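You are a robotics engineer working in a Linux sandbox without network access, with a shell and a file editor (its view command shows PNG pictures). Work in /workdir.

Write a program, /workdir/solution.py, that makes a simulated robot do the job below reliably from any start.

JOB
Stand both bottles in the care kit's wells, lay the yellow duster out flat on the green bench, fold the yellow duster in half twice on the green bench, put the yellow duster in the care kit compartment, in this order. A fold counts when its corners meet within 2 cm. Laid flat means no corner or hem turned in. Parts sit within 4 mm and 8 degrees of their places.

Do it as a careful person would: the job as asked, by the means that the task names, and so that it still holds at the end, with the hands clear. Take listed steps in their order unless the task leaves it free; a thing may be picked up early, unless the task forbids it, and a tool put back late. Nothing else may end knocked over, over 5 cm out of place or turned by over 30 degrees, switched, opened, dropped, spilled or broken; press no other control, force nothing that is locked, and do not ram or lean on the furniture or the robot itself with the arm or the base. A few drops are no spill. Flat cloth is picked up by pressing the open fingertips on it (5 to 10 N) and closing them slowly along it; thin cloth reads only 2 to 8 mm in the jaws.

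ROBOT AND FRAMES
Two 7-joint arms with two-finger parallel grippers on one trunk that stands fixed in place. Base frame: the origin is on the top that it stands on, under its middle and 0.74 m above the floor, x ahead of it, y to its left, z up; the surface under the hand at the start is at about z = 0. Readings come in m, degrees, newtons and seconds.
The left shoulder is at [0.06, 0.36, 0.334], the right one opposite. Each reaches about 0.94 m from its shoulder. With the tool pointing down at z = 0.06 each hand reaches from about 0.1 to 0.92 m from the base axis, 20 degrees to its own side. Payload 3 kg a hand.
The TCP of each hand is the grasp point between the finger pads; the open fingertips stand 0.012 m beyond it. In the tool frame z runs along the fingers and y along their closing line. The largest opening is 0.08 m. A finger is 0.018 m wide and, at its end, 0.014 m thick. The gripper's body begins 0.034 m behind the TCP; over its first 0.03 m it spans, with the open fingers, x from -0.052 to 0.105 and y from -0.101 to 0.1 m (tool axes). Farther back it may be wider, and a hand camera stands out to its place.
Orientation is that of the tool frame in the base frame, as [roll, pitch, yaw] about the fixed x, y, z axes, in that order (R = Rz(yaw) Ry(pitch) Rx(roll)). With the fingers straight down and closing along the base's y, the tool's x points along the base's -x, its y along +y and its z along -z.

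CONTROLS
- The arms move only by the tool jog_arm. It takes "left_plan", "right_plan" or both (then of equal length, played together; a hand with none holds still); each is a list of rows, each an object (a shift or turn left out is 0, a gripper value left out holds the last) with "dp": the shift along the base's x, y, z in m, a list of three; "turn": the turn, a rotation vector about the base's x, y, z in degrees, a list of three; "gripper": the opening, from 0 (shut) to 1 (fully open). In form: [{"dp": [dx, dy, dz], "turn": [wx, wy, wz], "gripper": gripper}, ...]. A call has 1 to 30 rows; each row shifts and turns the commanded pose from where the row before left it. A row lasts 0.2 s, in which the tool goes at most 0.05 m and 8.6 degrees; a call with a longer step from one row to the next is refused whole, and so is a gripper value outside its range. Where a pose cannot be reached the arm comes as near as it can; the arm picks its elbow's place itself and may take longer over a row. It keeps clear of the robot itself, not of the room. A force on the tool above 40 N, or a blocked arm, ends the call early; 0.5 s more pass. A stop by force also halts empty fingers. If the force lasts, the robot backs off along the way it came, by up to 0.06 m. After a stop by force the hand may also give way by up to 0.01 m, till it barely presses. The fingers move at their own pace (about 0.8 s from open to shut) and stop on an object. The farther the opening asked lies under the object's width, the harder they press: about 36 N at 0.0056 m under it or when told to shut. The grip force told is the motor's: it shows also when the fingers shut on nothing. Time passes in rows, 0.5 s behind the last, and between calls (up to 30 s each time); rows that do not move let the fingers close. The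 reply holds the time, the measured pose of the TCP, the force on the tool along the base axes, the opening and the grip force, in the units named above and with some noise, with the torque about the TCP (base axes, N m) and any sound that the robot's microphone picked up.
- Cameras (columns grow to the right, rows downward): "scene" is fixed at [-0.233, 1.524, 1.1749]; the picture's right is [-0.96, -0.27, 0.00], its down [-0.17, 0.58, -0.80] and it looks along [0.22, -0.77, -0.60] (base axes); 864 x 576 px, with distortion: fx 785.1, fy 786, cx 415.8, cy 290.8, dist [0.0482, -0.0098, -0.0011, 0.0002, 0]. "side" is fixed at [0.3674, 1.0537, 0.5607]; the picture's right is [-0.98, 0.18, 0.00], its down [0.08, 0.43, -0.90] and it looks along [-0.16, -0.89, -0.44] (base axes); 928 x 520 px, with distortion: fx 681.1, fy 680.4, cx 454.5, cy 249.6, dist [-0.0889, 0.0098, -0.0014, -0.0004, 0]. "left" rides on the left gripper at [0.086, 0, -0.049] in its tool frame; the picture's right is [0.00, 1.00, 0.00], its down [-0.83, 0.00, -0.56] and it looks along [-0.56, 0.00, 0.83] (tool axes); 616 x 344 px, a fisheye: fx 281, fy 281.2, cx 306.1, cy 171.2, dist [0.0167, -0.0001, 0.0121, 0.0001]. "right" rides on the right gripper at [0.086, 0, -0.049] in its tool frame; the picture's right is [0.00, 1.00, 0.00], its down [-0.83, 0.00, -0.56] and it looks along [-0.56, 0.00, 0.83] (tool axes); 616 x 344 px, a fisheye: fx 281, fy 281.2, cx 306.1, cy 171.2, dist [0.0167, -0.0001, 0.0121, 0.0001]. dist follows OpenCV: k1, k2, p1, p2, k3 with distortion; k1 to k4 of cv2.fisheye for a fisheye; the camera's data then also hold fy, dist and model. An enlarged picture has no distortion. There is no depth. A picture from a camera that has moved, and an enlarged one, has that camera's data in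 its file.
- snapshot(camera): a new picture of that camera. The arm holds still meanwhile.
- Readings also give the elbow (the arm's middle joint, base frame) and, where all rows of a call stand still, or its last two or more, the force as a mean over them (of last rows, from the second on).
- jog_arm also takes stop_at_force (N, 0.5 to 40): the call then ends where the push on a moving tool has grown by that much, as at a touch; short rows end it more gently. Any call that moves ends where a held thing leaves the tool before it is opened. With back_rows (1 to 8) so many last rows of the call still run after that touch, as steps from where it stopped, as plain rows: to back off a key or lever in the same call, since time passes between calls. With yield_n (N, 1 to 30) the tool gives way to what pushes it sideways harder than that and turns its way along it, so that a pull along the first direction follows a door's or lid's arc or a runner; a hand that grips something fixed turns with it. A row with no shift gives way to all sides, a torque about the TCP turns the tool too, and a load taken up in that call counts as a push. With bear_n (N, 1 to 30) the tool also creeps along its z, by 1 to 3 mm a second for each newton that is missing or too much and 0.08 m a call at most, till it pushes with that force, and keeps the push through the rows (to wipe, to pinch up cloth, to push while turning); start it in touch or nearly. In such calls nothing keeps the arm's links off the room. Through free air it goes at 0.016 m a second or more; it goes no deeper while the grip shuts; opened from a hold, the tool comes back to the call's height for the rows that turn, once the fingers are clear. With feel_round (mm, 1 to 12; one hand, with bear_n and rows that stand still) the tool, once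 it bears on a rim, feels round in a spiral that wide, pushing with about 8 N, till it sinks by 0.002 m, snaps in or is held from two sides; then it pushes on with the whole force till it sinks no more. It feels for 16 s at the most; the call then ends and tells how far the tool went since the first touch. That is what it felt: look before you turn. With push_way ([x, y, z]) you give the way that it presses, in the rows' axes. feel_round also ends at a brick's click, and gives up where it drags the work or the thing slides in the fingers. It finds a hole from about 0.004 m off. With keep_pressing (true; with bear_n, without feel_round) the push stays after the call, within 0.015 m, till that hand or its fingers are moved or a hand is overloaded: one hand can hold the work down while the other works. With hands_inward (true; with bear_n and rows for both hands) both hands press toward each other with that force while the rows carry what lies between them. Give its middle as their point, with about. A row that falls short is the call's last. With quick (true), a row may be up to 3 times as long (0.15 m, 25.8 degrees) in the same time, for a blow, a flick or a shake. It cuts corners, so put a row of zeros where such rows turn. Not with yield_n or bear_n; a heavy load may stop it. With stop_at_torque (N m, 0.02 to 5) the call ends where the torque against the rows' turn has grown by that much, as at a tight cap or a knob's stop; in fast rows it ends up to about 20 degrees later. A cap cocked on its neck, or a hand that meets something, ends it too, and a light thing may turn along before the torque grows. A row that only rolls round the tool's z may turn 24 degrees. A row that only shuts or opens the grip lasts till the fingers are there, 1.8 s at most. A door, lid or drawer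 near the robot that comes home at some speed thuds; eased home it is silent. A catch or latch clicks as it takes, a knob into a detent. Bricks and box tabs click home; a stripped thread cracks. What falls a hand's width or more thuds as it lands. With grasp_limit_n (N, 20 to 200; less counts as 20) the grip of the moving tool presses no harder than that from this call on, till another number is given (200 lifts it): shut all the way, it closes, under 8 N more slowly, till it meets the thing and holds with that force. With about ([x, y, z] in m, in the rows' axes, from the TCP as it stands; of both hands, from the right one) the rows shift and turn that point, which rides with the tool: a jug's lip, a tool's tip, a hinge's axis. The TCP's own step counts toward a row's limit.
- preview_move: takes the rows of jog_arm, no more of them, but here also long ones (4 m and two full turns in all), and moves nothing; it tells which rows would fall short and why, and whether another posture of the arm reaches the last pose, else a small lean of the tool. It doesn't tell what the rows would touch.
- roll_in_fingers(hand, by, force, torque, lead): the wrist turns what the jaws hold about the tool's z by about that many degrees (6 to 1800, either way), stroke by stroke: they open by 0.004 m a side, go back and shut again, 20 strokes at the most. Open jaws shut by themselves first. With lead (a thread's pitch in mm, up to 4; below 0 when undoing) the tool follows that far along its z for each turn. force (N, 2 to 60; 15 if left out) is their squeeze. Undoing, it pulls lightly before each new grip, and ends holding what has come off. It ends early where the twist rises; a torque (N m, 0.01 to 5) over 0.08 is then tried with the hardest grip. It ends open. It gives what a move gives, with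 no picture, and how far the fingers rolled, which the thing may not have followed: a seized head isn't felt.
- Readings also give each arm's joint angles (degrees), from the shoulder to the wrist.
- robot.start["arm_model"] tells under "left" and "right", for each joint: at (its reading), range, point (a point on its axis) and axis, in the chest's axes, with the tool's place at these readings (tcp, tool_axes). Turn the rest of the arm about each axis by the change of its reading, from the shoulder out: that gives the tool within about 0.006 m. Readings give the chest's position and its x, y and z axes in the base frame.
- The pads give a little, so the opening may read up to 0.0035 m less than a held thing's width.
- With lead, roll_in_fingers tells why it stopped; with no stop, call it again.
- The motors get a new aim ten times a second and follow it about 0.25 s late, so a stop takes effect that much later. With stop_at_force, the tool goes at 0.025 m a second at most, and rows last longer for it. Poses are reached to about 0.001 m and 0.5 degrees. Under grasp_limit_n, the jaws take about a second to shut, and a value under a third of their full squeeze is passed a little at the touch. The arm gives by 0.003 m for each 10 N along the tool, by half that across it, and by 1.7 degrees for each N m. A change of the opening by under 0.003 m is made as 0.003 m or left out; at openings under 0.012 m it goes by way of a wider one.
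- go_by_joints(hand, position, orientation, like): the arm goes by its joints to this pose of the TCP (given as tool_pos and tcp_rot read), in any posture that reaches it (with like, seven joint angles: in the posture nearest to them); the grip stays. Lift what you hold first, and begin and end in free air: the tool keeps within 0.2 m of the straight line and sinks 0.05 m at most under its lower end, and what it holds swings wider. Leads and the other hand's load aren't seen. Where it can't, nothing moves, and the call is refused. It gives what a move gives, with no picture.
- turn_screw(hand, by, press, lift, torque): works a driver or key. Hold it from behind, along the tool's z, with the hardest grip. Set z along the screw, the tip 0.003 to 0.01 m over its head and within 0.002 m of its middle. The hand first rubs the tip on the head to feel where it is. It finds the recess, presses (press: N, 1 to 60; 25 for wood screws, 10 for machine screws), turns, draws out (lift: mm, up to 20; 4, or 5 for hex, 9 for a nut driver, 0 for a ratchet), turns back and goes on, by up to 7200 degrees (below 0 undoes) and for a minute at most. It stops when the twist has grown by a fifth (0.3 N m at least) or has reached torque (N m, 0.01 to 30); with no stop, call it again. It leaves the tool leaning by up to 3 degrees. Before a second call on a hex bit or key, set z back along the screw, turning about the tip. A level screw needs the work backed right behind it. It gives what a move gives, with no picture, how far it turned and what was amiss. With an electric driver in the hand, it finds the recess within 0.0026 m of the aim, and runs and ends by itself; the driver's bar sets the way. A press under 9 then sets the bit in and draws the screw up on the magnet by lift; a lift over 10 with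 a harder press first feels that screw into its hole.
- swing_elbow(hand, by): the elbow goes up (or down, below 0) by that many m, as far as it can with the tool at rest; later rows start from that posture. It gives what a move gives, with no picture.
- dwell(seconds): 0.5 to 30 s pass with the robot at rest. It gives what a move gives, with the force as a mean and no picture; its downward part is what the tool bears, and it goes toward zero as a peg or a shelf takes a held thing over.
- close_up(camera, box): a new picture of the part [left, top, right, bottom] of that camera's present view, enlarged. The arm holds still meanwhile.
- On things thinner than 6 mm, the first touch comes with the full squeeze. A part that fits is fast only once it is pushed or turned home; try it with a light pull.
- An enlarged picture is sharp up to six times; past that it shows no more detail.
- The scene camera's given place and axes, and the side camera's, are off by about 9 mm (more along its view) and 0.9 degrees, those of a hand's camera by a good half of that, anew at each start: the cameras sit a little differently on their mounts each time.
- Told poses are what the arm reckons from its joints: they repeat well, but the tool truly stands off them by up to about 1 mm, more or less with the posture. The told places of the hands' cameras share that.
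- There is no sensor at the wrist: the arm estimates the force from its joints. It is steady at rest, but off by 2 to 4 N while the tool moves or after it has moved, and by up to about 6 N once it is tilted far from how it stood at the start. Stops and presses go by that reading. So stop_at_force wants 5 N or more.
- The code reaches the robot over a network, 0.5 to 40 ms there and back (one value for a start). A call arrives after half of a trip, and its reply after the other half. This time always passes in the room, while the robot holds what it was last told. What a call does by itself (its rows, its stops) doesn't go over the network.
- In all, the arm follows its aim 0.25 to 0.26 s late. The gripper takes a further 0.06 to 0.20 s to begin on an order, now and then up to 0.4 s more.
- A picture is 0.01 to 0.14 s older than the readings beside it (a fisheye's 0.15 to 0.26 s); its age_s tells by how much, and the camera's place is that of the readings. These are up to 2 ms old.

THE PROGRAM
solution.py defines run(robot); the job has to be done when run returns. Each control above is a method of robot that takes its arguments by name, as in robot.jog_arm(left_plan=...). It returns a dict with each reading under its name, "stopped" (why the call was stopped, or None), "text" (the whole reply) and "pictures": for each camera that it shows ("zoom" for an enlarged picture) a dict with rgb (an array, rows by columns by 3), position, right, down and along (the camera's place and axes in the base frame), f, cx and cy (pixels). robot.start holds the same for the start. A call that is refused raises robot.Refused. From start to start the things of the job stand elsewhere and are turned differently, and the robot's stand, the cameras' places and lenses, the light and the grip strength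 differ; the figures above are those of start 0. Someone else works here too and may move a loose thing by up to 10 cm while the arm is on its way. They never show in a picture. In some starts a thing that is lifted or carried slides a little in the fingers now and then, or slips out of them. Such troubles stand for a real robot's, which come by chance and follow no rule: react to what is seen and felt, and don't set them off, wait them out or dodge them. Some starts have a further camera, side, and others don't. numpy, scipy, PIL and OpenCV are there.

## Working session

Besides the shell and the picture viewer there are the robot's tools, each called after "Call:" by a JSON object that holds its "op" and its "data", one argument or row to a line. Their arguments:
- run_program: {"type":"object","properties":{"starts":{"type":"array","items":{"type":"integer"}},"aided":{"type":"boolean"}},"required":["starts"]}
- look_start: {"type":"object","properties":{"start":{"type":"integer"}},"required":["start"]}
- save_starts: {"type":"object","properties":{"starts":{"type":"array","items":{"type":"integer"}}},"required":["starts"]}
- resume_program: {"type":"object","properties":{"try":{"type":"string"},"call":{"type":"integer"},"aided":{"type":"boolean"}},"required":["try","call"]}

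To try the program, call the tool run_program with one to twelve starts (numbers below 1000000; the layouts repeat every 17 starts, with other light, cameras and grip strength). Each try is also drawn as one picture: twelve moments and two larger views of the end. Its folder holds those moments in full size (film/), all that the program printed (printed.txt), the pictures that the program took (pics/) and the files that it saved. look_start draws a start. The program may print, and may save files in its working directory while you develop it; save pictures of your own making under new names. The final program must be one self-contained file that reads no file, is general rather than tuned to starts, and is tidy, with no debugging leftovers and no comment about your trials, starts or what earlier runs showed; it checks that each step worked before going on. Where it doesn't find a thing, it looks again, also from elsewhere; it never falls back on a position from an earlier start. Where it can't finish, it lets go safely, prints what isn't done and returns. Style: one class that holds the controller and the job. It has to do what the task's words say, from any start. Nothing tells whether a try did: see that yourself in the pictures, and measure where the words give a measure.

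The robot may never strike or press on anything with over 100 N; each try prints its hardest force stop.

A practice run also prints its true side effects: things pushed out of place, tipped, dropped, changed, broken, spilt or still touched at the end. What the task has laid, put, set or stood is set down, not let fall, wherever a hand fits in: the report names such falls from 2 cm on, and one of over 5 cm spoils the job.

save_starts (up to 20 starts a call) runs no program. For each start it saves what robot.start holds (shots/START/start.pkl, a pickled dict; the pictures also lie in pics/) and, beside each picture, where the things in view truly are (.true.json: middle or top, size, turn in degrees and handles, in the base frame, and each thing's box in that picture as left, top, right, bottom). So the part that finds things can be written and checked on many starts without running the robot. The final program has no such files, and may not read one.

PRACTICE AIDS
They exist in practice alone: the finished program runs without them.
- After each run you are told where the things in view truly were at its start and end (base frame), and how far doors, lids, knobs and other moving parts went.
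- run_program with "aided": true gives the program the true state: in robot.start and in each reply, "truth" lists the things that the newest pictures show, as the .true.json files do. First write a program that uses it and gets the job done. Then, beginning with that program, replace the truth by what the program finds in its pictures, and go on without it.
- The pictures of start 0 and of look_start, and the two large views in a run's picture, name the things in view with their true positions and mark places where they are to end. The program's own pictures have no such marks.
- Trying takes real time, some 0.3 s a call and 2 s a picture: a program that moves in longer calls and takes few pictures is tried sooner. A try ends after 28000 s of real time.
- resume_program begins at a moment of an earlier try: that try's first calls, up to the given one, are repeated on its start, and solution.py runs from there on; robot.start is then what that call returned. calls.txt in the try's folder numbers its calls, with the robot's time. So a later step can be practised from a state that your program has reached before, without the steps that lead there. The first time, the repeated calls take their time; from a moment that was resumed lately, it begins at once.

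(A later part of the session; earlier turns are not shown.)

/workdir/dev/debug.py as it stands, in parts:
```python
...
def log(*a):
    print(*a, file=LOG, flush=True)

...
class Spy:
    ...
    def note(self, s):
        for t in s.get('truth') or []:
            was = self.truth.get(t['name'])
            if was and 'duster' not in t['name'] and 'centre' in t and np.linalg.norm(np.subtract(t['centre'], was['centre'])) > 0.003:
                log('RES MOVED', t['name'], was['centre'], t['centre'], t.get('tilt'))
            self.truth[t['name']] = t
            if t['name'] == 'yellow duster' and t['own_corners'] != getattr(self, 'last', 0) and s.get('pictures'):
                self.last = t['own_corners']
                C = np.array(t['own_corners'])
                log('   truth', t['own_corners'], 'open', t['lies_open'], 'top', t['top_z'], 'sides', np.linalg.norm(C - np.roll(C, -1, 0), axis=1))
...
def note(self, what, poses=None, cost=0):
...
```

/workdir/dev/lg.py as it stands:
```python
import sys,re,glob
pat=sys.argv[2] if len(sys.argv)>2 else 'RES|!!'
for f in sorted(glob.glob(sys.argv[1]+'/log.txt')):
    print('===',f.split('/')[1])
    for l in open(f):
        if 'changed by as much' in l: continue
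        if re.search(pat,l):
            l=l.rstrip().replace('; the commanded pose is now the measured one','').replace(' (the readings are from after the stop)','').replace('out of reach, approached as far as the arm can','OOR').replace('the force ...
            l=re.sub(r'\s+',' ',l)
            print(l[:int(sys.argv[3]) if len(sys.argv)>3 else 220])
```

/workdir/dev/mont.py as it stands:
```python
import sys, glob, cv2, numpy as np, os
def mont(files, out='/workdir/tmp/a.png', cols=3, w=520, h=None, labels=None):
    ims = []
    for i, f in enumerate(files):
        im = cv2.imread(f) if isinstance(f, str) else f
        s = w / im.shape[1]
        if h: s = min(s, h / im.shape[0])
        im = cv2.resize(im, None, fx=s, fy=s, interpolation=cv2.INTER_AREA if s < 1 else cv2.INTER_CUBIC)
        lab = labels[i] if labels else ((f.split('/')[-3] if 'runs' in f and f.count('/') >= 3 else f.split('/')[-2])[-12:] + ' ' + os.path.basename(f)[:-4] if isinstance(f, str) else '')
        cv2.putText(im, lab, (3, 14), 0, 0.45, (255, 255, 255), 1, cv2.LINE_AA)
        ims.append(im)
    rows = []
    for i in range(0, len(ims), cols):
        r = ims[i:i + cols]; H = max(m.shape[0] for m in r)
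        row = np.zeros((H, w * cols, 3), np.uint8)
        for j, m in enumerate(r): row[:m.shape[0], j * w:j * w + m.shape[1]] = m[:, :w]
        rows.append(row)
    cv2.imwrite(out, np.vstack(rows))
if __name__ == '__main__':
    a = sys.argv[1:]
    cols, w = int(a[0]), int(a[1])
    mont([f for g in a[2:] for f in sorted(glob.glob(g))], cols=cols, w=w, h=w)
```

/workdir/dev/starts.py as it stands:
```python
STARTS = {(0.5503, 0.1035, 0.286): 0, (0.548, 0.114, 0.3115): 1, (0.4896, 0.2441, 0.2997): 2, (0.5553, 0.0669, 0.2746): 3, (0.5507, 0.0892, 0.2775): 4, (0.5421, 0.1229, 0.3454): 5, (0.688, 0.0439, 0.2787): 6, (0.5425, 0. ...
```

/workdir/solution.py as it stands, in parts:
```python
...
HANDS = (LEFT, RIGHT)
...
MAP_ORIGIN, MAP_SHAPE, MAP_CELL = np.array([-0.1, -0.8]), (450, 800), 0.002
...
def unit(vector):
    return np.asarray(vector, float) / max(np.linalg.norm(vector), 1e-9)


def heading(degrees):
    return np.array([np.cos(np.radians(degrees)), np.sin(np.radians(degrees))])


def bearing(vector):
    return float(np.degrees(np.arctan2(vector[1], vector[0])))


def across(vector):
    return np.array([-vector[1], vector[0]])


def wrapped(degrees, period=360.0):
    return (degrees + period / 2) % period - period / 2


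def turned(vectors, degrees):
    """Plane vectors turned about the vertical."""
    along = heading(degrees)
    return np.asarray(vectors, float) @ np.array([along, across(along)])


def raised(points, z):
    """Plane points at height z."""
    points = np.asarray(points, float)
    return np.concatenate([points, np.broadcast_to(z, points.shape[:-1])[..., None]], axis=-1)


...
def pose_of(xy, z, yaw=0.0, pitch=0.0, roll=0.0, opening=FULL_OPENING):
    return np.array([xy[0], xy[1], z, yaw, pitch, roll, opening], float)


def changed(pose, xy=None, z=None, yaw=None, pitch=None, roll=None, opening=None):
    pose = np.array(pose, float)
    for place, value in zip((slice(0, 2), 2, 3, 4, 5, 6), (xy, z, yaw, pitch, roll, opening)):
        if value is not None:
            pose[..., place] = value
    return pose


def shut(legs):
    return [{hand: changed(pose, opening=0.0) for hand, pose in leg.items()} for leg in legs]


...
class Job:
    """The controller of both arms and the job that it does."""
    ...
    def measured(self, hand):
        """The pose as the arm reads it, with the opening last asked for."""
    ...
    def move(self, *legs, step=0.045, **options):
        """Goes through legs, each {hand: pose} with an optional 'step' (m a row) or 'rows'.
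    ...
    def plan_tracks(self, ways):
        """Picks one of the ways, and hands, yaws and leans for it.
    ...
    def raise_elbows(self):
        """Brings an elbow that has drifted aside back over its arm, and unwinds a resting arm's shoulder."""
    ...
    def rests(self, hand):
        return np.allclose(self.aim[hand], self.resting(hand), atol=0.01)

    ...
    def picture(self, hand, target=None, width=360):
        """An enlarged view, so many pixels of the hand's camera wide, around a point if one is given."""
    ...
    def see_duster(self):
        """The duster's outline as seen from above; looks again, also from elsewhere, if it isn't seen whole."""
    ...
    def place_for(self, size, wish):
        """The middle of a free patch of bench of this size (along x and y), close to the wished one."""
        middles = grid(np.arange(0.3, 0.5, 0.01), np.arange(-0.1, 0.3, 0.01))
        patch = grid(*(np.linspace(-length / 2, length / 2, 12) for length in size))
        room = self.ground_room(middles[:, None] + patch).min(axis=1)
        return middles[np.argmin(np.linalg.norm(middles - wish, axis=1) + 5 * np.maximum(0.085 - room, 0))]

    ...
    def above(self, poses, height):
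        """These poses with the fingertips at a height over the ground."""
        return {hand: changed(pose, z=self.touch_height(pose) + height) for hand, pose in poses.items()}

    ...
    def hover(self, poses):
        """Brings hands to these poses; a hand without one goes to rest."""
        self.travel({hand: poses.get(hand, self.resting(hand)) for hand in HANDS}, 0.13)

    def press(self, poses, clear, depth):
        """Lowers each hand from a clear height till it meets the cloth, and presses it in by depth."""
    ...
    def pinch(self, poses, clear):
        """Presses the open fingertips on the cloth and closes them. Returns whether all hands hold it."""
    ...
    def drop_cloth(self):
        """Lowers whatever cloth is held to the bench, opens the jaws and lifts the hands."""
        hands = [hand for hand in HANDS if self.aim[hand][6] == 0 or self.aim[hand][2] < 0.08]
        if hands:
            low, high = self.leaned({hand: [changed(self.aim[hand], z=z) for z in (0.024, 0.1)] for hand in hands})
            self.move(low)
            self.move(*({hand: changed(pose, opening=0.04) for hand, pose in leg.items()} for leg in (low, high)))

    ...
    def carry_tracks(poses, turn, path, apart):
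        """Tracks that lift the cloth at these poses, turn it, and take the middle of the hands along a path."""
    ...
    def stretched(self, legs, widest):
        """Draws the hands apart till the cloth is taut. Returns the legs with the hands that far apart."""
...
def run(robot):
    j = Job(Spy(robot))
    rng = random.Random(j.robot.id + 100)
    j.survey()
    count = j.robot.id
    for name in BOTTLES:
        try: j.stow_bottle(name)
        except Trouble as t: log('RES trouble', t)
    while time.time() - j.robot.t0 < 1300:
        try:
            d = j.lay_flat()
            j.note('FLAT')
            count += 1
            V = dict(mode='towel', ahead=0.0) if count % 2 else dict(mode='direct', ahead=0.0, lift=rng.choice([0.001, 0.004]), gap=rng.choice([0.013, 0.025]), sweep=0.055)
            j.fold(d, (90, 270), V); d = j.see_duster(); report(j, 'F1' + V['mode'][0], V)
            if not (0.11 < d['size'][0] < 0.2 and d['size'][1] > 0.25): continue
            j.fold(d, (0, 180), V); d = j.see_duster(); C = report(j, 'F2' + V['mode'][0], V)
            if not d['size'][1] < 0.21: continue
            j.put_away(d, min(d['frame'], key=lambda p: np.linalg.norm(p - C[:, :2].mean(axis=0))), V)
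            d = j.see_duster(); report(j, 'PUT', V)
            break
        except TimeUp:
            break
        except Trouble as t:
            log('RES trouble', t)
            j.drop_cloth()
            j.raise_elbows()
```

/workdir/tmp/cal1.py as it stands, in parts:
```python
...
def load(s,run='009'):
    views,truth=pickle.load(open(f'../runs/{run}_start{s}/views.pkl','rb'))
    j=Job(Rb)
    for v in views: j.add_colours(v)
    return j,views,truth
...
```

View /workdir/tmp/a.png

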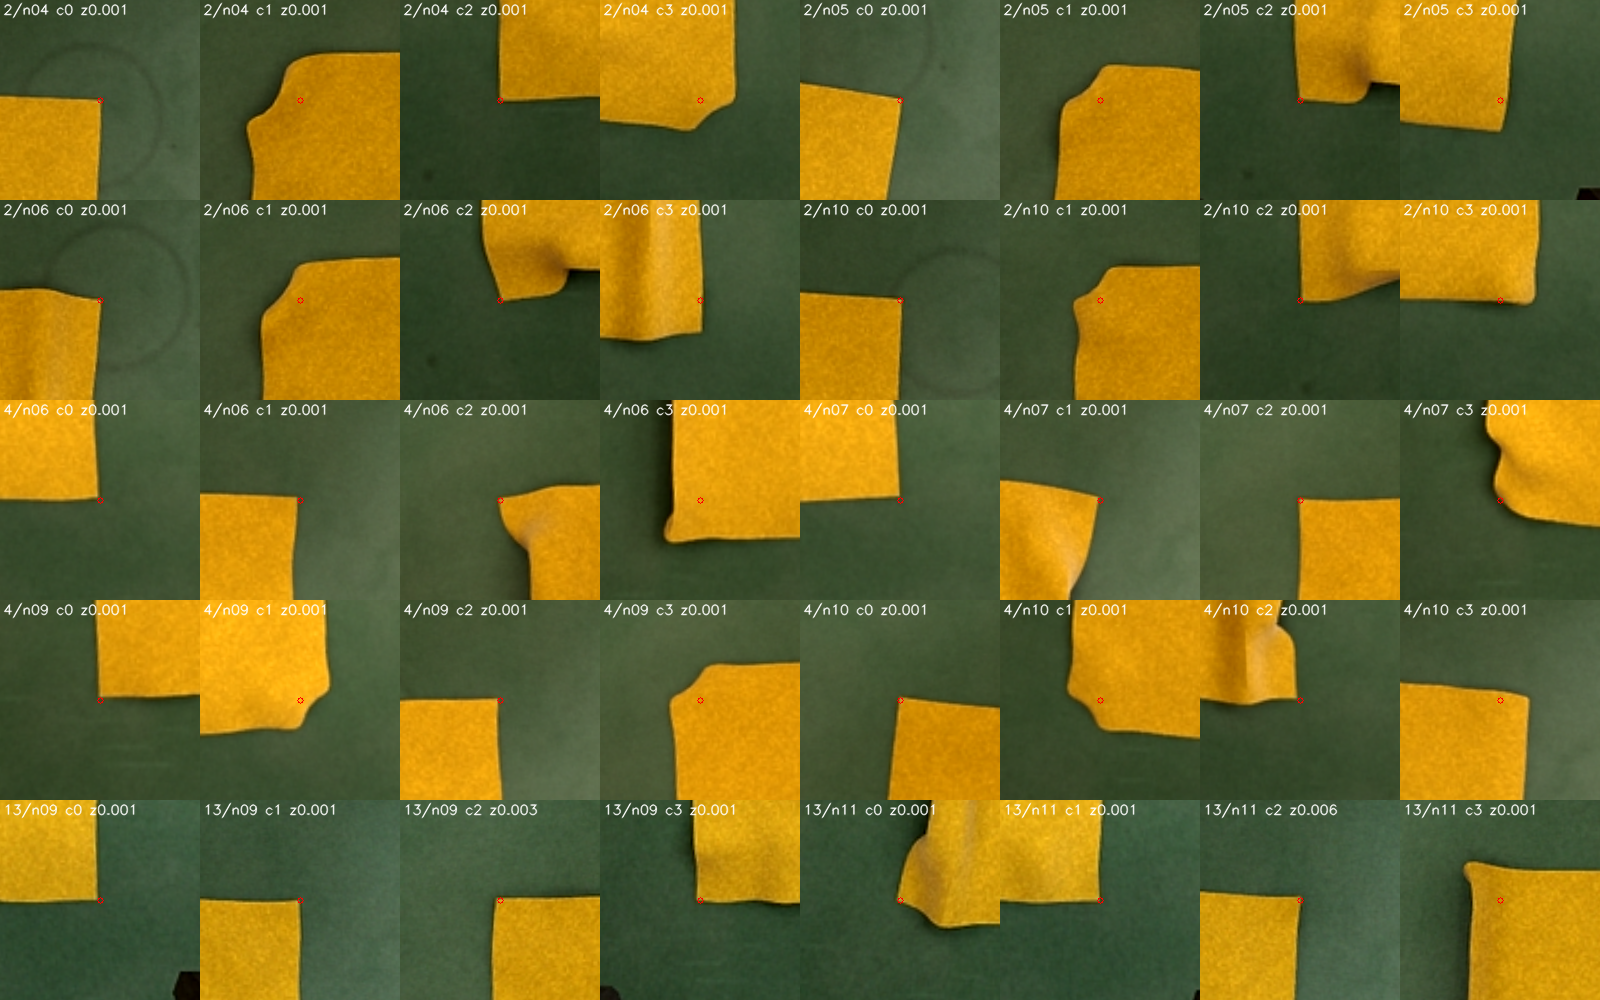

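```bash
cd /workdir; cat > dev/mkstate.py <<'E'
# mkstate.py runs/013_start13/n09.pkl -> dev/state.py
import sys,pickle,zlib,base64,numpy as np
f=sys.argv[1]; d=pickle.load(open(f,'rb')); sid=int(f.split('start')[1].split('/')[0])
st=pickle.load(open(f'/workdir/shots/{sid}/start.pkl','rb'))
cams={h:{k:(v if k!='rgb' else v.shape) for k,v in st['pictures'][h].items()} for h in ('left','right')}
S=dict(kit=d['kit'],bottles=d['bottles'],walls=d['walls'],free=np.packbits(d['room']>0),err=d['err'],bench=d['bench'],aim=d['aim'],cams=cams,id=sid,truth=d['truth'])
b=base64.b64encode(zlib.compress(pickle.dumps(S))).decode()
open('/workdir/dev/state.py','w').write(f'''
def resumed(robot):
    import zlib, base64
    S = pickle.loads(zlib.decompress(base64.b64decode("{b}")))
    spy = Spy(robot); spy.id = S['id']
    spy.start = dict(robot.start, pictures={{h: dict(c, rgb=np.zeros(c['rgb'], np.uint8)) for h, c in S['cams'].items()}})
    j = Job(spy)
    j.kit, j.bottles, j.walls, j.camera_error, j.bench_colour, j.aim = S['kit'], S['bottles'], S['walls'], S['err'], S['bench'], S['aim']
    j.free = np.unpackbits(S['free'])[:450 * 800].reshape(450, 800) > 0
    j.room = cv2.distanceTransform(j.free.astype(np.uint8), cv2.DIST_L2, 5) * MAP_CELL
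    j.duster_place = np.mean(S['truth']['own_corners'], axis=0)[:2]
    return j
''')
print('call',d['call'],len(b))
E
python3 dev/mkstate.py runs/013_start13/n09.pkl; sed -n 174,179p runs/013_start13/calls.txt | cut -c1-150
cat > dev/build.sh <<'E'
#!/bin/bash
# build.sh [experiment.py ...]
cd /workdir
if [ -z "$1" ]; then cat src/*.py > solution.py; else cat $(ls src/*.py | grep -v 99_) dev/starts.py dev/debug.py "$@" > solution.py; fi
python3 -c "import ast;ast.parse(open('solution.py').read())" && wc -l solution.py
E
cat > dev/e_study.py <<'E'

def peek(j, tag, dirs=None, save=True):
    j.move({h: j.aim[h] for h in HANDS}, {'rows': 1})
    j.peeks = getattr(j, 'peeks', 0) + 1
    out = []
    for h in HANDS:
        p = j.measured(h)
        if p[2] > 0.299 and j.rests(h): continue
        v = j.picture(h, p[:3] - [0, 0, 0.012], 240)
        if save: cv2.imwrite(f'p{j.peeks:03d}{h[0]}_{tag}.jpg', cv2.resize(v['rgb'][..., ::-1], (480, round(480 * v['rgb'].shape[0] / v['rgb'].shape[1])), interpolation=cv2.INTER_AREA))
        C = np.array(j.robot.truth['yellow duster']['own_corners'])
        k = np.argmin(np.linalg.norm(C - p[:3], axis=1)); d = C[k] - p[:3]
        u = heading(p[3] + 90); mid = C[:, :2].mean(axis=0) if dirs is None else None
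        u = u * np.sign(u @ dirs[h])
        out.append(f"{h[0]} c{k} out={1000*d[:2]@u:.0f} side={1000*d[:2]@across(u):.0f} dz={1000*d[2]+12:.0f} o={j.state[h+'_opening']}")
    log('RES peek', j.peeks, tag, ' | '.join(out))

def true_frame(j):
    C = np.array(j.robot.truth['yellow duster']['own_corners'])[:, :2]
    return C

def lay(j, V):
    d = j.see_duster()
    frame = d['frame']
    nearest = [d['outline'][np.argmin(np.linalg.norm(d['outline'] - p, axis=1))] for p in frame]
    missing = np.linalg.norm(nearest - frame, axis=1)
    ways, courses = [], []
    for one, other in ((0, 1), (1, 2), (2, 3), (3, 0)):
        along = unit(frame[other] - frame[one]); inward = across(along)
        poses, outs = [], []
        for index, way in ((one, 1), (other, -1)):
            a = np.radians(V['alpha']); u = inward * np.cos(a) + way * along * np.sin(a)
            start = nearest[index] + V['side'] * (way * along * np.cos(a) - inward * np.sin(a)) * np.cos(2 * a) ** 2 * (1 if V['alpha'] < 45 else -1)
            poses.append(pose_of(start + (V['inset'] + V['w'] / 2) * u, 0.014, bearing(u) - 90, opening=V['w'])); outs.append(-u)
        apart = np.linalg.norm(poses[0][:2] - poses[1][:2])
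        for angle in (0, 90, 180, 270):
            forward = heading(angle); turn = wrapped(angle - bearing(-inward))
            if abs(turn) > 50: continue
            middle = j.place_for((0.31, 0.31), (0.39, 0.06))
            end = middle + forward * 0.11
            path = [raised(end - forward * back, z) for back, z in ((0.3, 0.33), (0.27, 0.285), (0.14, 0.16), (0.0, 0.075), (-V['over'], V['high']))]
            ways.append((abs(turn) / 90 + 100 * (missing[one] + missing[other]), j.carry_tracks(poses, turn, path, apart), (0, 0)))
            courses.append((forward, [turned(o, turn) for o in outs], outs, middle))
    cost, index, legs = j.plan_tracks(ways)
    forward, outs, outs0, j.duster_place = courses[index]
    outs, outs0 = dict(zip(legs[0], outs)), dict(zip(legs[0], outs0))
    j.note('lay' + str(V['alpha']), legs[0], cost)
    j.hover(legs[1])
    if not j.pinch(legs[0], 0.012): return j.drop_cloth()
    peek(j, 'pinched', outs0)
    j.move(*shut(legs[1:5])); j.raise_elbows()
    legs = j.stretched(shut(legs[5:]), 0.315)
    peek(j, 'hang', outs)
    j.move(*legs, step=0.035)
    peek(j, 'trailed', outs)
    land = {h: changed(p, xy=p[:2] - forward * V['back']) for h, p in legs[-1].items()}
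    j.move(j.above(land, 0.006), step=0.012)
    peek(j, 'landed', outs)
    pressed = j.press(land, 0.006, 0.002)
    width = V['w'] + 0.006
    j.move(*({h: changed(p, xy=p[:2] + outs[h] * width / 2 * s, opening=width * s) for h, p in pressed.items()} for s in (1 / 3, 2 / 3, 1)), {'rows': 2})
    peek(j, 'opened', outs)
    j.move({h: changed(j.aim[h], xy=j.aim[h][:2] + forward * V['drag']) for h in HANDS}, step=0.008)
    j.move({h: changed(j.aim[h], z=0.06) for h in HANDS})
    peek(j, 'lifted', outs)
    j.drop_cloth()

def run(robot):
    j = resumed(robot)
    for V in (dict(alpha=45, w=0.044, inset=0.018, side=0.0, over=0.02, high=0.05, back=0.025, drag=0.03),
              dict(alpha=0, w=0.044, inset=0.008, side=0.01, over=0.02, high=0.05, back=0.025, drag=0.03),
              dict(alpha=90, w=0.044, inset=0.008, side=0.01, over=0.02, high=0.05, back=0.025, drag=0.03),
              dict(alpha=45, w=0.032, inset=0.014, side=0.0, over=0.02, high=0.05, back=0.025, drag=0.03),
              dict(alpha=0, w=0.03, inset=0.006, side=0.01, over=0.02, high=0.05, back=0.025, drag=0.03)):
        log('RES', V)
        try: lay(j, V)
        except Trouble as t: log('RES trouble', t); j.drop_cloth()
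    j.see_duster(); j.note('end')
E
dev/build.sh dev/state.py dev/e_study.py; cat dev/fake.py; grep -n "STARTS.get" dev/debug.py
```

```text
call 176 3416
174 313.5 s jog_arm
175 317.1 s jog_arm
176 317.1 s close_up
177 320.9 s jog_arm
178 322.0 s jog_arm
179 323.6 s jog_arm
1476 solution.py
"""a kinematic stand-in for the robot: replays a picture, to catch slips of the pen offline"""
import sys,os,pickle,numpy as np
from scipy.spatial.transform import Rotation
class Fake:
    Refused=Exception
    def __init__(s,start):
        s.start=start; s.s={k:v for k,v in start.items() if k!='pictures'}; s.rows=0
    def jog_arm(s,**kw):
        st=dict(s.s); st['stopped']=None; st['text']=''
        for h in ('left','right'):
            if h+'_plan' in kw:
                assert 1<=len(kw[h+'_plan'])<=30
                p=np.array(st[h+'_tool_pos']); r=Rotation.from_euler('xyz',st[h+'_tcp_rot'],degrees=True)
                for row in kw[h+'_plan']:
                    assert np.linalg.norm(row['dp'])<=0.05 and np.linalg.norm(row['turn'])<=8.6,row
                    p=p+row['dp']; r=Rotation.from_rotvec(row['turn'],degrees=True)*r
                    st[h+'_opening']=max(row['gripper']*0.08,0.002)
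                st[h+'_tool_pos']=p.round(4).tolist(); st[h+'_tcp_rot']=r.as_euler('xyz',degrees=True).tolist(); n=len(kw[h+'_plan'])
        st['clock']+=0.2*n+0.5; s.s=st
        return st
15:        self.id = STARTS.get(tuple(robot.start['left_tool_pos']), -1)
```

Call:
{"op": "resume_program", "data": {
  "try": "013_start13",
  "call": 176,
  "aided": true
}}

```text
start 13: the program ran to its end; ended at 573 s after 229 calls; force stops 5, the hardest at 40 N; side effects: none; picture: runs/014_start13/film.png
truly, at the start (base frame, m): wooden care kit middle [0.302, -0.543, 0.015], turned -167.0 degrees; white polish bottle middle [0.425, -0.246, 0.057], turned 151.0 degrees; yellow oil bottle middle [0.258, -0.317, 0.049], turned -66.0 degrees; yellow duster middle [0.426, 0.201, 0.023], its own corners [[0.376, 0.192, 0.001], [0.466, 0.11, 0.001], [0.397, 0.157, 0.022], [0.382, 0.324, 0.001]], 18% lying open; green bench top [0.338, -0.09, 0.0], turned 90.0 degrees; care kit compartment top [0.333, -0.536, 0.005], turned -167.0 degrees; hand brush middle [0.67, -0.11, 0.039], turned -86.0 degrees; small enamel tin middle [0.675, 0.3, 0.036], turned -120.0 degrees; wood stain tin middle [0.66, 0.41, 0.059], turned -80.0 degrees
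truly, at the end (base frame, m): wooden care kit middle [0.304, -0.544, 0.015], turned -167.0 degrees; white polish bottle middle [0.217, -0.612, 0.062], turned 151.0 degrees; yellow oil bottle middle [0.196, -0.52, 0.054], turned -76.0 degrees; yellow duster middle [0.375, -0.002, 0.001], its own corners [[0.511, 0.164, 0.005], [0.2, 0.122, 0.001], [0.233, -0.127, 0.005], [0.541, -0.087, 0.003]], 80% lying open; green bench top [0.338, -0.09, 0.0], turned 90.0 degrees; care kit compartment top [0.335, -0.537, 0.005], turned -167.0 degrees; hand brush middle [0.67, -0.11, 0.039], turned -86.0 degrees
```

```bash
cd /workdir; python3 dev/lg.py 'runs/014_start13' 'RES|!!' 200; python3 dev/mont.py 6 300 'runs/014_start13/n*.jpg'; cp tmp/a.png tmp/b.png;  python3 dev/mont.py 6 320 'runs/014_start13/p00[1-9]*.jpg' 'runs/014_start13/p01[0-8]*.jpg'
```

```text
=== 014_start13
RES {'alpha': 45, 'w': 0.044, 'inset': 0.018, 'side': 0.0, 'over': 0.02, 'high': 0.05, 'back': 0.025, 'drag': 0.03}
RES note 1 lay45 2.3 1.1 1.0 call 2 rt 3
RES pinch 0 {'left': (0.0, 31.5, ([ 0.527, 0.188, -45.599, 0. , 0.044])), 'right': (0.0021, 44.8, ([ 0.269, 0.188, 44.401, 0. , 0.044]))}
RES pinch 1 {'left': (0.0021, 44.9, ([ 0.523, 0.184, -45.599, 0. , 0.056]))}
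RES peek 1 pinched l c0 out=15 side=-5 dz=-2 o=0.0021 | r c1 out=23 side=-0 dz=-1 o=0.0021
RES stretch 0.259 0.251 [-6.0, 0.2, 0.6] [5.5, -1.5, 0.8]
RES peek 2 hang l c0 out=14 side=-10 dz=-9 o=0.0021 | r c1 out=18 side=3 dz=-25 o=0.0021
RES peek 3 trailed l c0 out=15 side=-6 dz=-5 o=0.0021 | r c1 out=20 side=-9 dz=-22 o=0.0021
RES peek 4 landed l c0 out=16 side=-6 dz=-3 o=0.0021 | r c1 out=28 side=-10 dz=-6 o=0.0021
RES peek 5 opened l c0 out=20 side=9 dz=-2 o=0.0506 | r c1 out=28 side=-5 dz=-2 o=0.0499
RES peek 6 lifted l c0 out=16 side=8 dz=-47 o=0.0506 | r c1 out=28 side=-4 dz=-46 o=0.0499
RES {'alpha': 0, 'w': 0.044, 'inset': 0.008, 'side': 0.01, 'over': 0.02, 'high': 0.05, 'back': 0.025, 'drag': 0.03}
RES note 2 lay0 1.6 0.995 0.9 call 47 rt 119
RES pinch 0 {'right': (0.0025, 17.8, ([ 0.242, -0.02 , 0.227, 0. , 0.044])), 'left': (0.0023, 45.0, ([ 0.536, -0.017, 0.227, 0. , 0.044]))}
RES peek 7 pinched l c3 out=13 side=13 dz=-0 o=0.0023 | r c2 out=13 side=-9 dz=-1 o=0.0025
RES stretch 0.293 0.295 [-2.8, 0.1, 0.4] [4.5, -2.0, 1.2]
RES peek 8 hang l c3 out=2 side=11 dz=-17 o=0.0023 | r c2 out=1 side=-8 dz=-15 o=0.0025
RES peek 9 trailed l c3 out=2 side=12 dz=-17 o=0.0023 | r c2 out=5 side=-8 dz=-16 o=0.0025
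RES peek 10 landed l c3 out=14 side=12 dz=-6 o=0.0023 | r c2 out=15 side=-8 dz=-4 o=0.0028
RES peek 11 opened l c3 out=6 side=4 dz=-5 o=0.0497 | r c2 out=39 side=-8 dz=-2 o=0.0497
RES peek 12 lifted l c3 out=-1 side=4 dz=-48 o=0.0497 | r c2 out=37 side=-8 dz=-41 o=0.0499
RES {'alpha': 90, 'w': 0.044, 'inset': 0.008, 'side': 0.01, 'over': 0.02, 'high': 0.05, 'back': 0.025, 'drag': 0.03}
RES note 3 lay90 2.8 0.888 0.81 call 86 rt 228
RES pinch 0 {'right': (0.0039, 44.9, ([ 0.261, -0.126, 97.676, 10. , 0.044])), 'left': (0.0, 35.1, ([ 0.513, -0.092, -82.324, 0. , 0.044]))}
RES pinch 1 {'left': (0.0046, 45.0, ([ 0.507, -0.092, -82.324, 0. , 0.056]))}
RES peek 13 pinched l c3 out=1 side=-13 dz=1 o=0.0046 | r c2 out=14 side=8 dz=-3 o=0.0039
RES stretch 0.255 0.242 [-5.2, 0.3, 0.6] [6.3, -1.5, -0.5]
RES peek 14 hang l c3 out=1 side=-14 dz=2 o=0.0046 | r c2 out=12 side=-7 dz=-12 o=0.0039
RES peek 15 trailed l c3 out=0 side=-12 dz=-1 o=0.0046 | r c2 out=15 side=2 dz=-9 o=0.0037
RES peek 16 landed l c3 out=1 side=-12 dz=-0 o=0.0046 | r c2 out=15 side=3 dz=-5 o=0.0037
RES peek 17 opened l c3 out=-8 side=-9 dz=-3 o=0.0501 | r c2 out=4 side=1 dz=-0 o=0.0506
RES peek 18 lifted l c3 out=-23 side=-15 dz=-47 o=0.0499 | r c2 out=-3 side=9 dz=-41 o=0.0504
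RES {'alpha': 45, 'w': 0.032, 'inset': 0.014, 'side': 0.0, 'over': 0.02, 'high': 0.05, 'back': 0.025, 'drag': 0.03}
RES note 4 lay45 4.0 0.708 0.65 call 132 rt 417
RES pinch 0 {'left': (0.0, 34.1, ([ 0.515, 0.111, -42.145, 0. , 0.032])), 'right': (0.0023, 45.0, ([ 0.255, 0.095, 47.855, 0. , 0.032]))}
RES pinch 1 {'left': (0.0, 34.8, ([ 0.511, 0.107, -42.145, 0. , 0.044]))}
RES pinch 2 {'left': (0.0021, 41.5, ([ 0.507, 0.103, -42.145, 0. , 0.056]))}
RES peek 19 pinched l c0 out=17 side=-0 dz=-1 o=0.0021 | r c1 out=17 side=-3 dz=-1 o=0.0023
RES stretch 0.26 0.253 [-5.4, -1.7, 0.5] [6.8, -0.9, 1.4]
RES peek 20 hang l c0 out=21 side=7 dz=-9 o=0.0021 | r c1 out=7 side=1 dz=-20 o=0.0023
RES peek 21 trailed l c0 out=20 side=6 dz=-10 o=0.0021 | r c1 out=7 side=-9 dz=-19 o=0.0023
RES peek 22 landed l c0 out=23 side=3 dz=-2 o=0.0021 | r c1 out=18 side=-8 dz=-6 o=0.0023
RES peek 23 opened l c0 out=28 side=8 dz=-4 o=0.0382 | r c1 out=22 side=-3 dz=-2 o=0.0384
RES peek 24 lifted l c0 out=30 side=18 dz=-47 o=0.038 | r c1 out=20 side=-4 dz=-46 o=0.0382
RES {'alpha': 0, 'w': 0.03, 'inset': 0.006, 'side': 0.01, 'over': 0.02, 'high': 0.05, 'back': 0.025, 'drag': 0.03}
RES note 5 lay0 1.9 0.924 0.85 call 183 rt 582
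RES pinch 0 {'right': (0.0, 33.4, ([ 0.279, -0.037, 6.376, 0. , 0.03 ])), 'left': (0.0, 33.6, ([ 0.567, -0.001, 6.376, 0. , 0.03 ]))}
RES pinch 1 {'right': (0.0028, 9.3, ([ 0.278, -0.031, 6.376, 0. , 0.042])), 'left': (0.0025, 20.9, ([0.566, 0.005, 6.376, 0. , 0.042]))}
RES peek 25 pinched l c3 out=13 side=11 dz=-1 o=0.0025 | r c2 out=13 side=-11 dz=-1 o=0.0028
RES stretch 0.29 0.295 [-2.8, 0.3, 0.1] [4.7, -1.5, 0.7]
RES peek 26 hang l c3 out=3 side=7 dz=-17 o=0.0025 | r c2 out=-1 side=-11 dz=-15 o=0.0028
RES peek 27 trailed l c3 out=2 side=8 dz=-17 o=0.0025 | r c2 out=5 side=-11 dz=-15 o=0.0028
RES peek 28 landed l c3 out=15 side=9 dz=-7 o=0.0025 | r c2 out=15 side=-11 dz=-4 o=0.0028
RES peek 29 opened l c3 out=8 side=2 dz=-4 o=0.0357 | r c2 out=32 side=-11 dz=-1 o=0.0361
RES peek 30 lifted l c3 out=-4 side=2 dz=-48 o=0.0357 | r c2 out=32 side=-10 dz=-42 o=0.0361
RES note 6 end 0 0.881 0.8 call 229 rt 736
```

View /workdir/tmp/b.png

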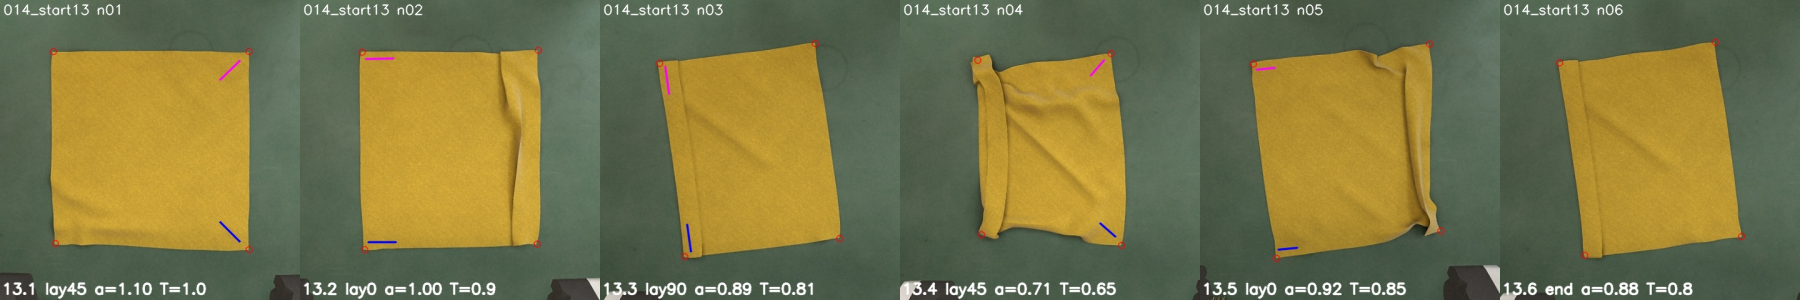

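View /workdir/tmp/a.png

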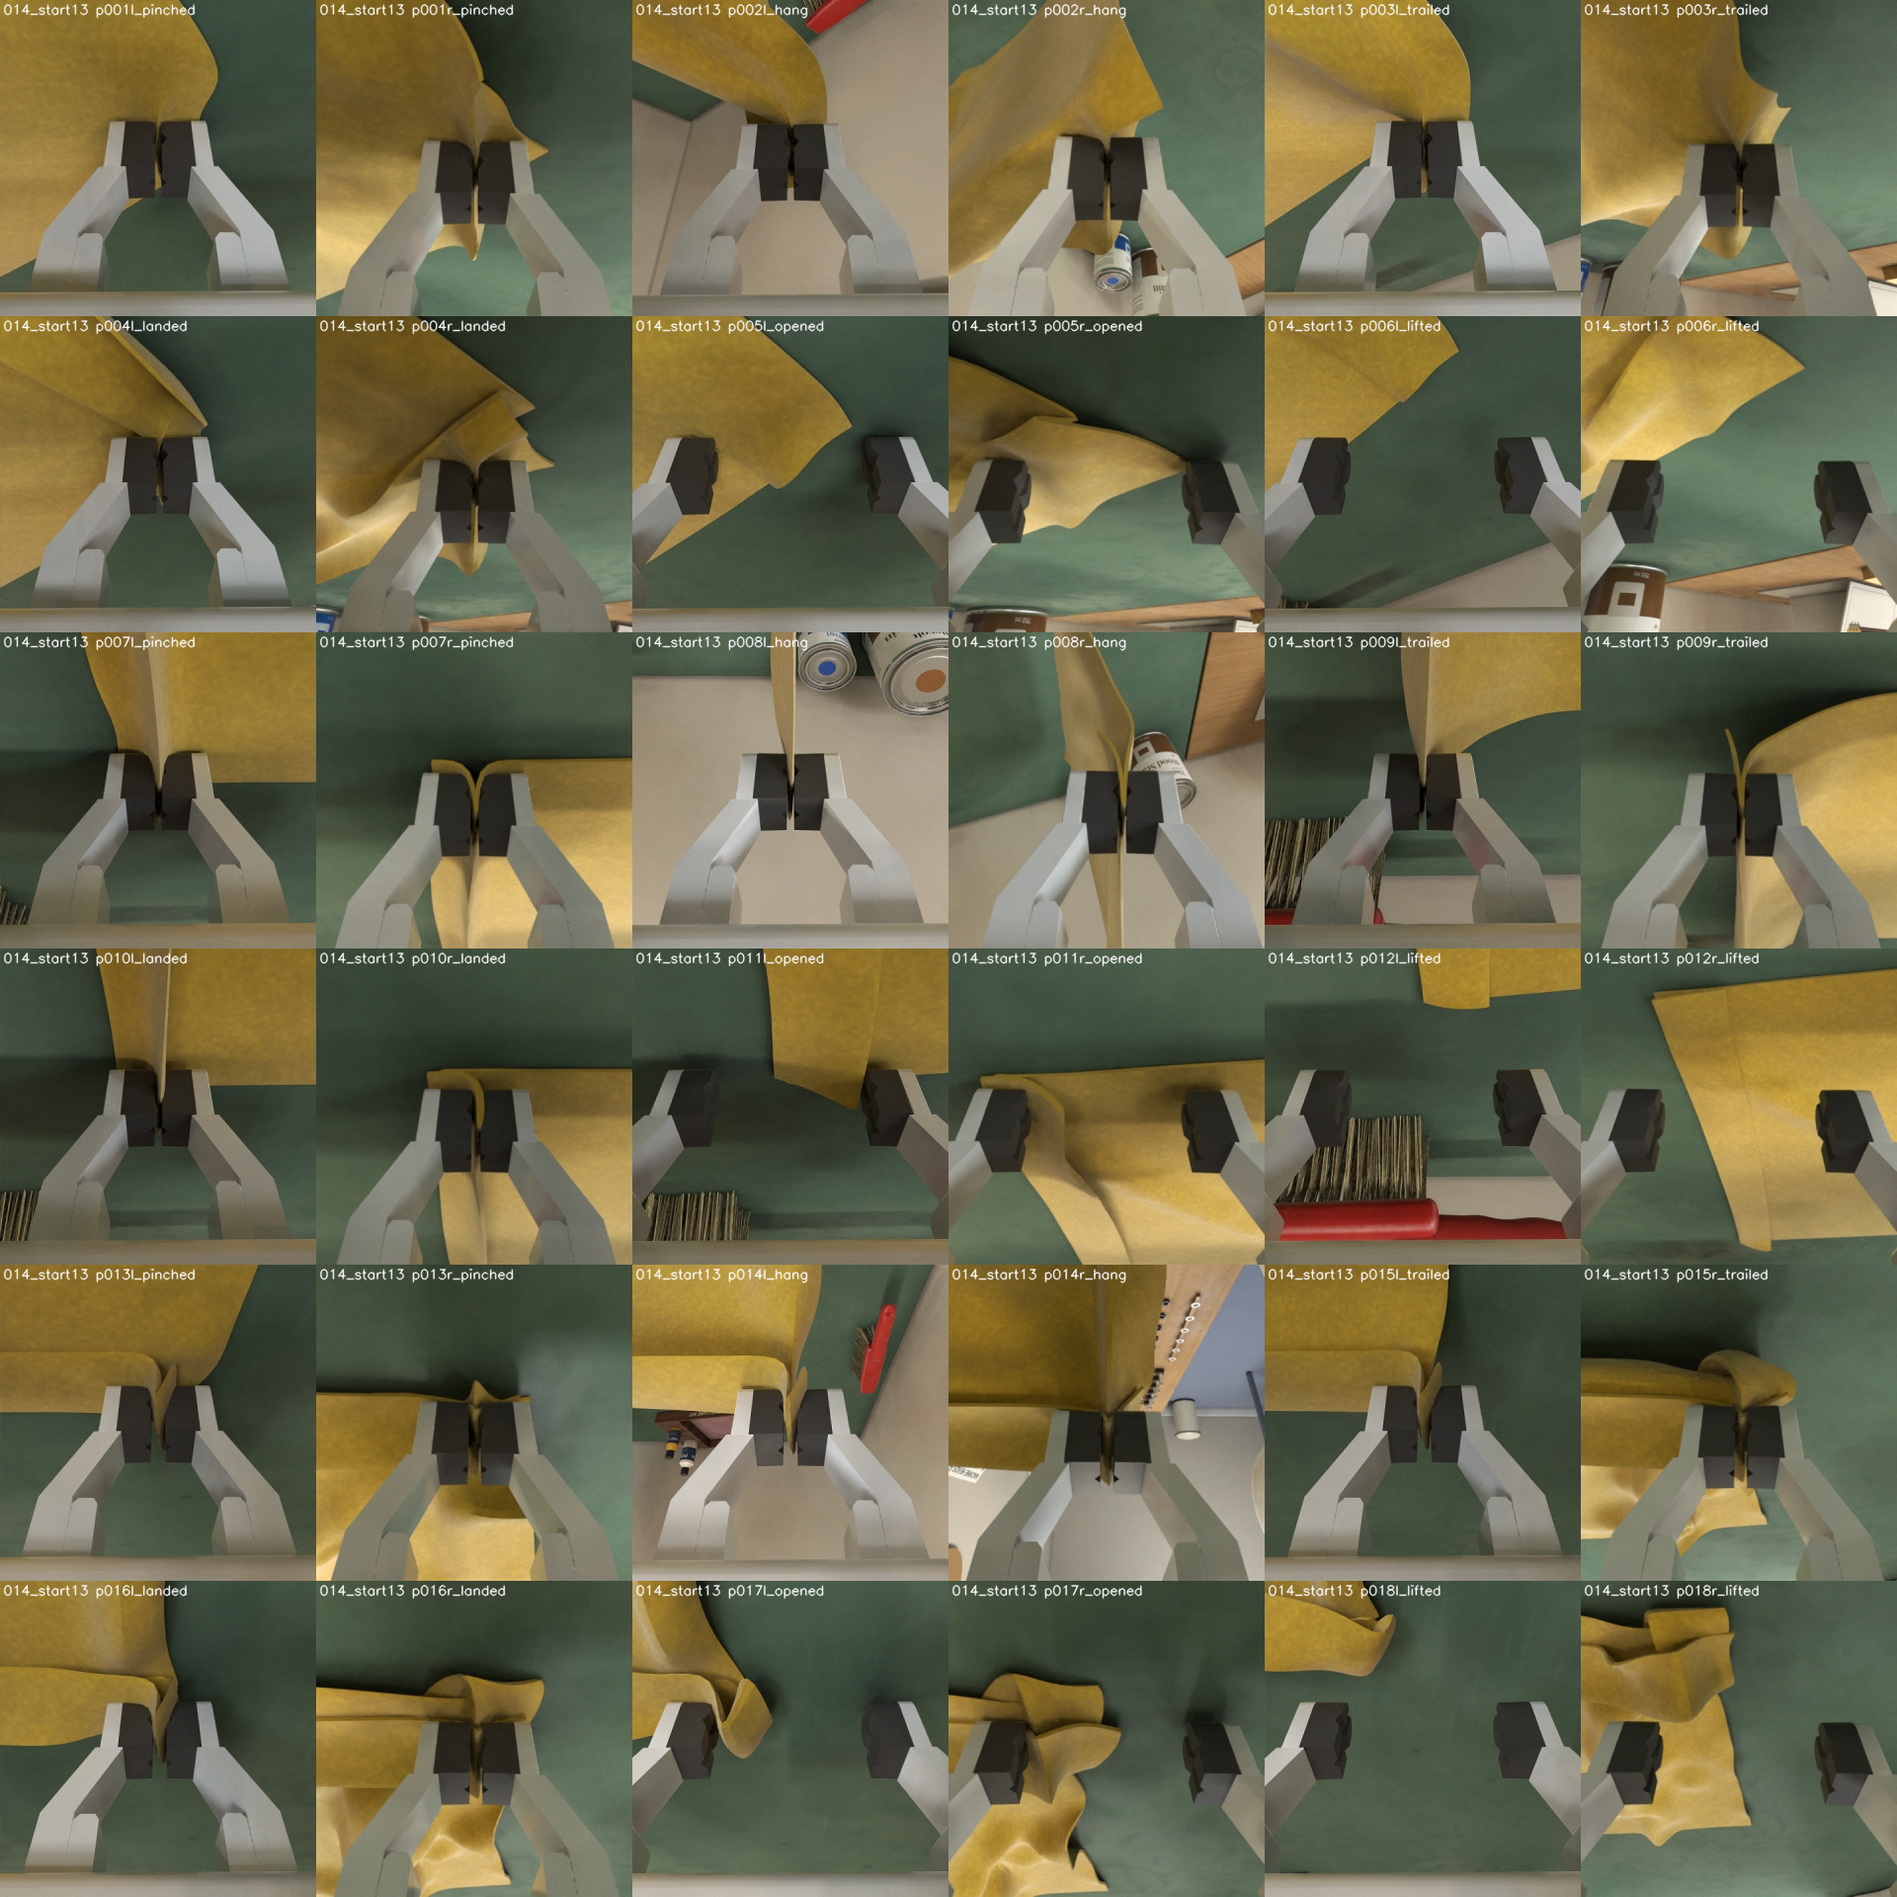

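```bash
cd /workdir; python3 - <<'E'
s=open('dev/e_study.py').read()
a=s.index("            path = [raised(end"); b=s.index("            ways.append")
s=s[:a]+"            path = [raised(end - forward * (back + V['drag'] - V['back']), z) for back, z in ((0.3, 0.33), (0.27, 0.28), (0.15, 0.15), (0.05, 0.065), (0, 0.012 + V['high']))]\n"+s[b:]
a=s.index("    peek(j, 'hang', outs)"); b=s.index("def run(")
s=s[:a]+'''    j.move(*legs, step=0.035)
    peek(j, 'trailed', outs)
    land = {h: changed(p, xy=p[:2] - forward * V['back']) for h, p in legs[-1].items()}
    j.move(j.above(land, V['gap']), step=0.008)
    peek(j, 'landed', outs)
    land = {h: changed(p, xy=p[:2] + forward * V['drag']) for h, p in land.items()}
    j.move(j.above(land, V['gap']), step=0.01)
    peek(j, 'dragged', outs)
    pressed = j.press(land, V['gap'], 0.002)
    width = V['w'] + 0.002
    roll = {h: V['roll'] * np.sign(outs[h] @ heading(p[3] + 90)) for h, p in pressed.items()}
    j.move(*({h: changed(p, xy=p[:2] + outs[h] * width / 2 * s, opening=width * s, roll=roll[h], z=p[2] + np.sin(np.radians(V['roll'])) * (width * s / 2 + 0.009)) for h, p in pressed.items()} for s in (1 / 3, 2 / 3, 1)), {'rows': 2})
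    peek(j, 'opened', outs)
    if V['pull']: j.move({h: changed(j.aim[h], xy=j.aim[h][:2] + forward * V['pull']) for h in HANDS}, step=0.008)
    j.move({h: changed(j.aim[h], z=0.06, roll=0) for h in HANDS})
    j.drop_cloth()

def run(robot):
    j = resumed(robot)
    A = dict(alpha=0, w=0.044, inset=0.008, side=0.01, high=0.022, back=0.018, drag=0.04, gap=0.006, roll=0, pull=0)
    B = dict(A, inset=0.014, side=0.012, high=0.028, back=0.024, drag=0.05)
    for V in (A, B, dict(A, roll=4, pull=0.02), dict(B, roll=4, pull=0.02), dict(A, gap=0.004, back=0.012, drag=0.025), dict(A, gap=0.005, back=0.008, drag=0.02, high=0.019)):
        log('RES', V)
        try: lay(j, V)
        except Trouble as t: log('RES trouble', t); j.drop_cloth()
    j.see_duster(); j.note('end')
'''
s=s.replace("    peek(j, 'pinched', outs0)\n","")
open('dev/e_study.py','w').write(s)
E
dev/build.sh dev/state.py dev/e_study.py
```

```text
1475 solution.py
```

Call:
{"op": "resume_program", "data": {
  "try": "013_start13",
  "call": 176,
  "aided": true
}}

```text
start 13: the program ran to its end; ended at 573 s after 204 calls; force stops 2, the hardest at 40 N; side effects: none; picture: runs/015_start13/film.png
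truly, at the start (base frame, m): wooden care kit middle [0.302, -0.543, 0.015], turned -167.0 degrees; white polish bottle middle [0.425, -0.246, 0.057], turned 151.0 degrees; yellow oil bottle middle [0.258, -0.317, 0.049], turned -66.0 degrees; yellow duster middle [0.426, 0.201, 0.023], its own corners [[0.376, 0.192, 0.001], [0.466, 0.11, 0.001], [0.397, 0.157, 0.022], [0.382, 0.324, 0.001]], 18% lying open; green bench top [0.338, -0.09, 0.0], turned 90.0 degrees; care kit compartment top [0.333, -0.536, 0.005], turned -167.0 degrees; hand brush middle [0.67, -0.11, 0.039], turned -86.0 degrees; small enamel tin middle [0.675, 0.3, 0.036], turned -120.0 degrees; wood stain tin middle [0.66, 0.41, 0.059], turned -80.0 degrees
truly, at the end (base frame, m): wooden care kit middle [0.304, -0.544, 0.015], turned -167.0 degrees; white polish bottle middle [0.217, -0.612, 0.062], turned 151.0 degrees; yellow oil bottle middle [0.196, -0.52, 0.054], turned -76.0 degrees; yellow duster middle [0.39, 0.06, 0.001], its own corners [[0.547, 0.221, 0.001], [0.233, 0.218, 0.001], [0.233, -0.1, 0.002], [0.549, -0.096, 0.001]], 100% lying open; green bench top [0.338, -0.09, 0.0], turned 90.0 degrees; care kit compartment top [0.335, -0.537, 0.005], turned -167.0 degrees; hand brush middle [0.67, -0.11, 0.039], turned -86.0 degrees
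```

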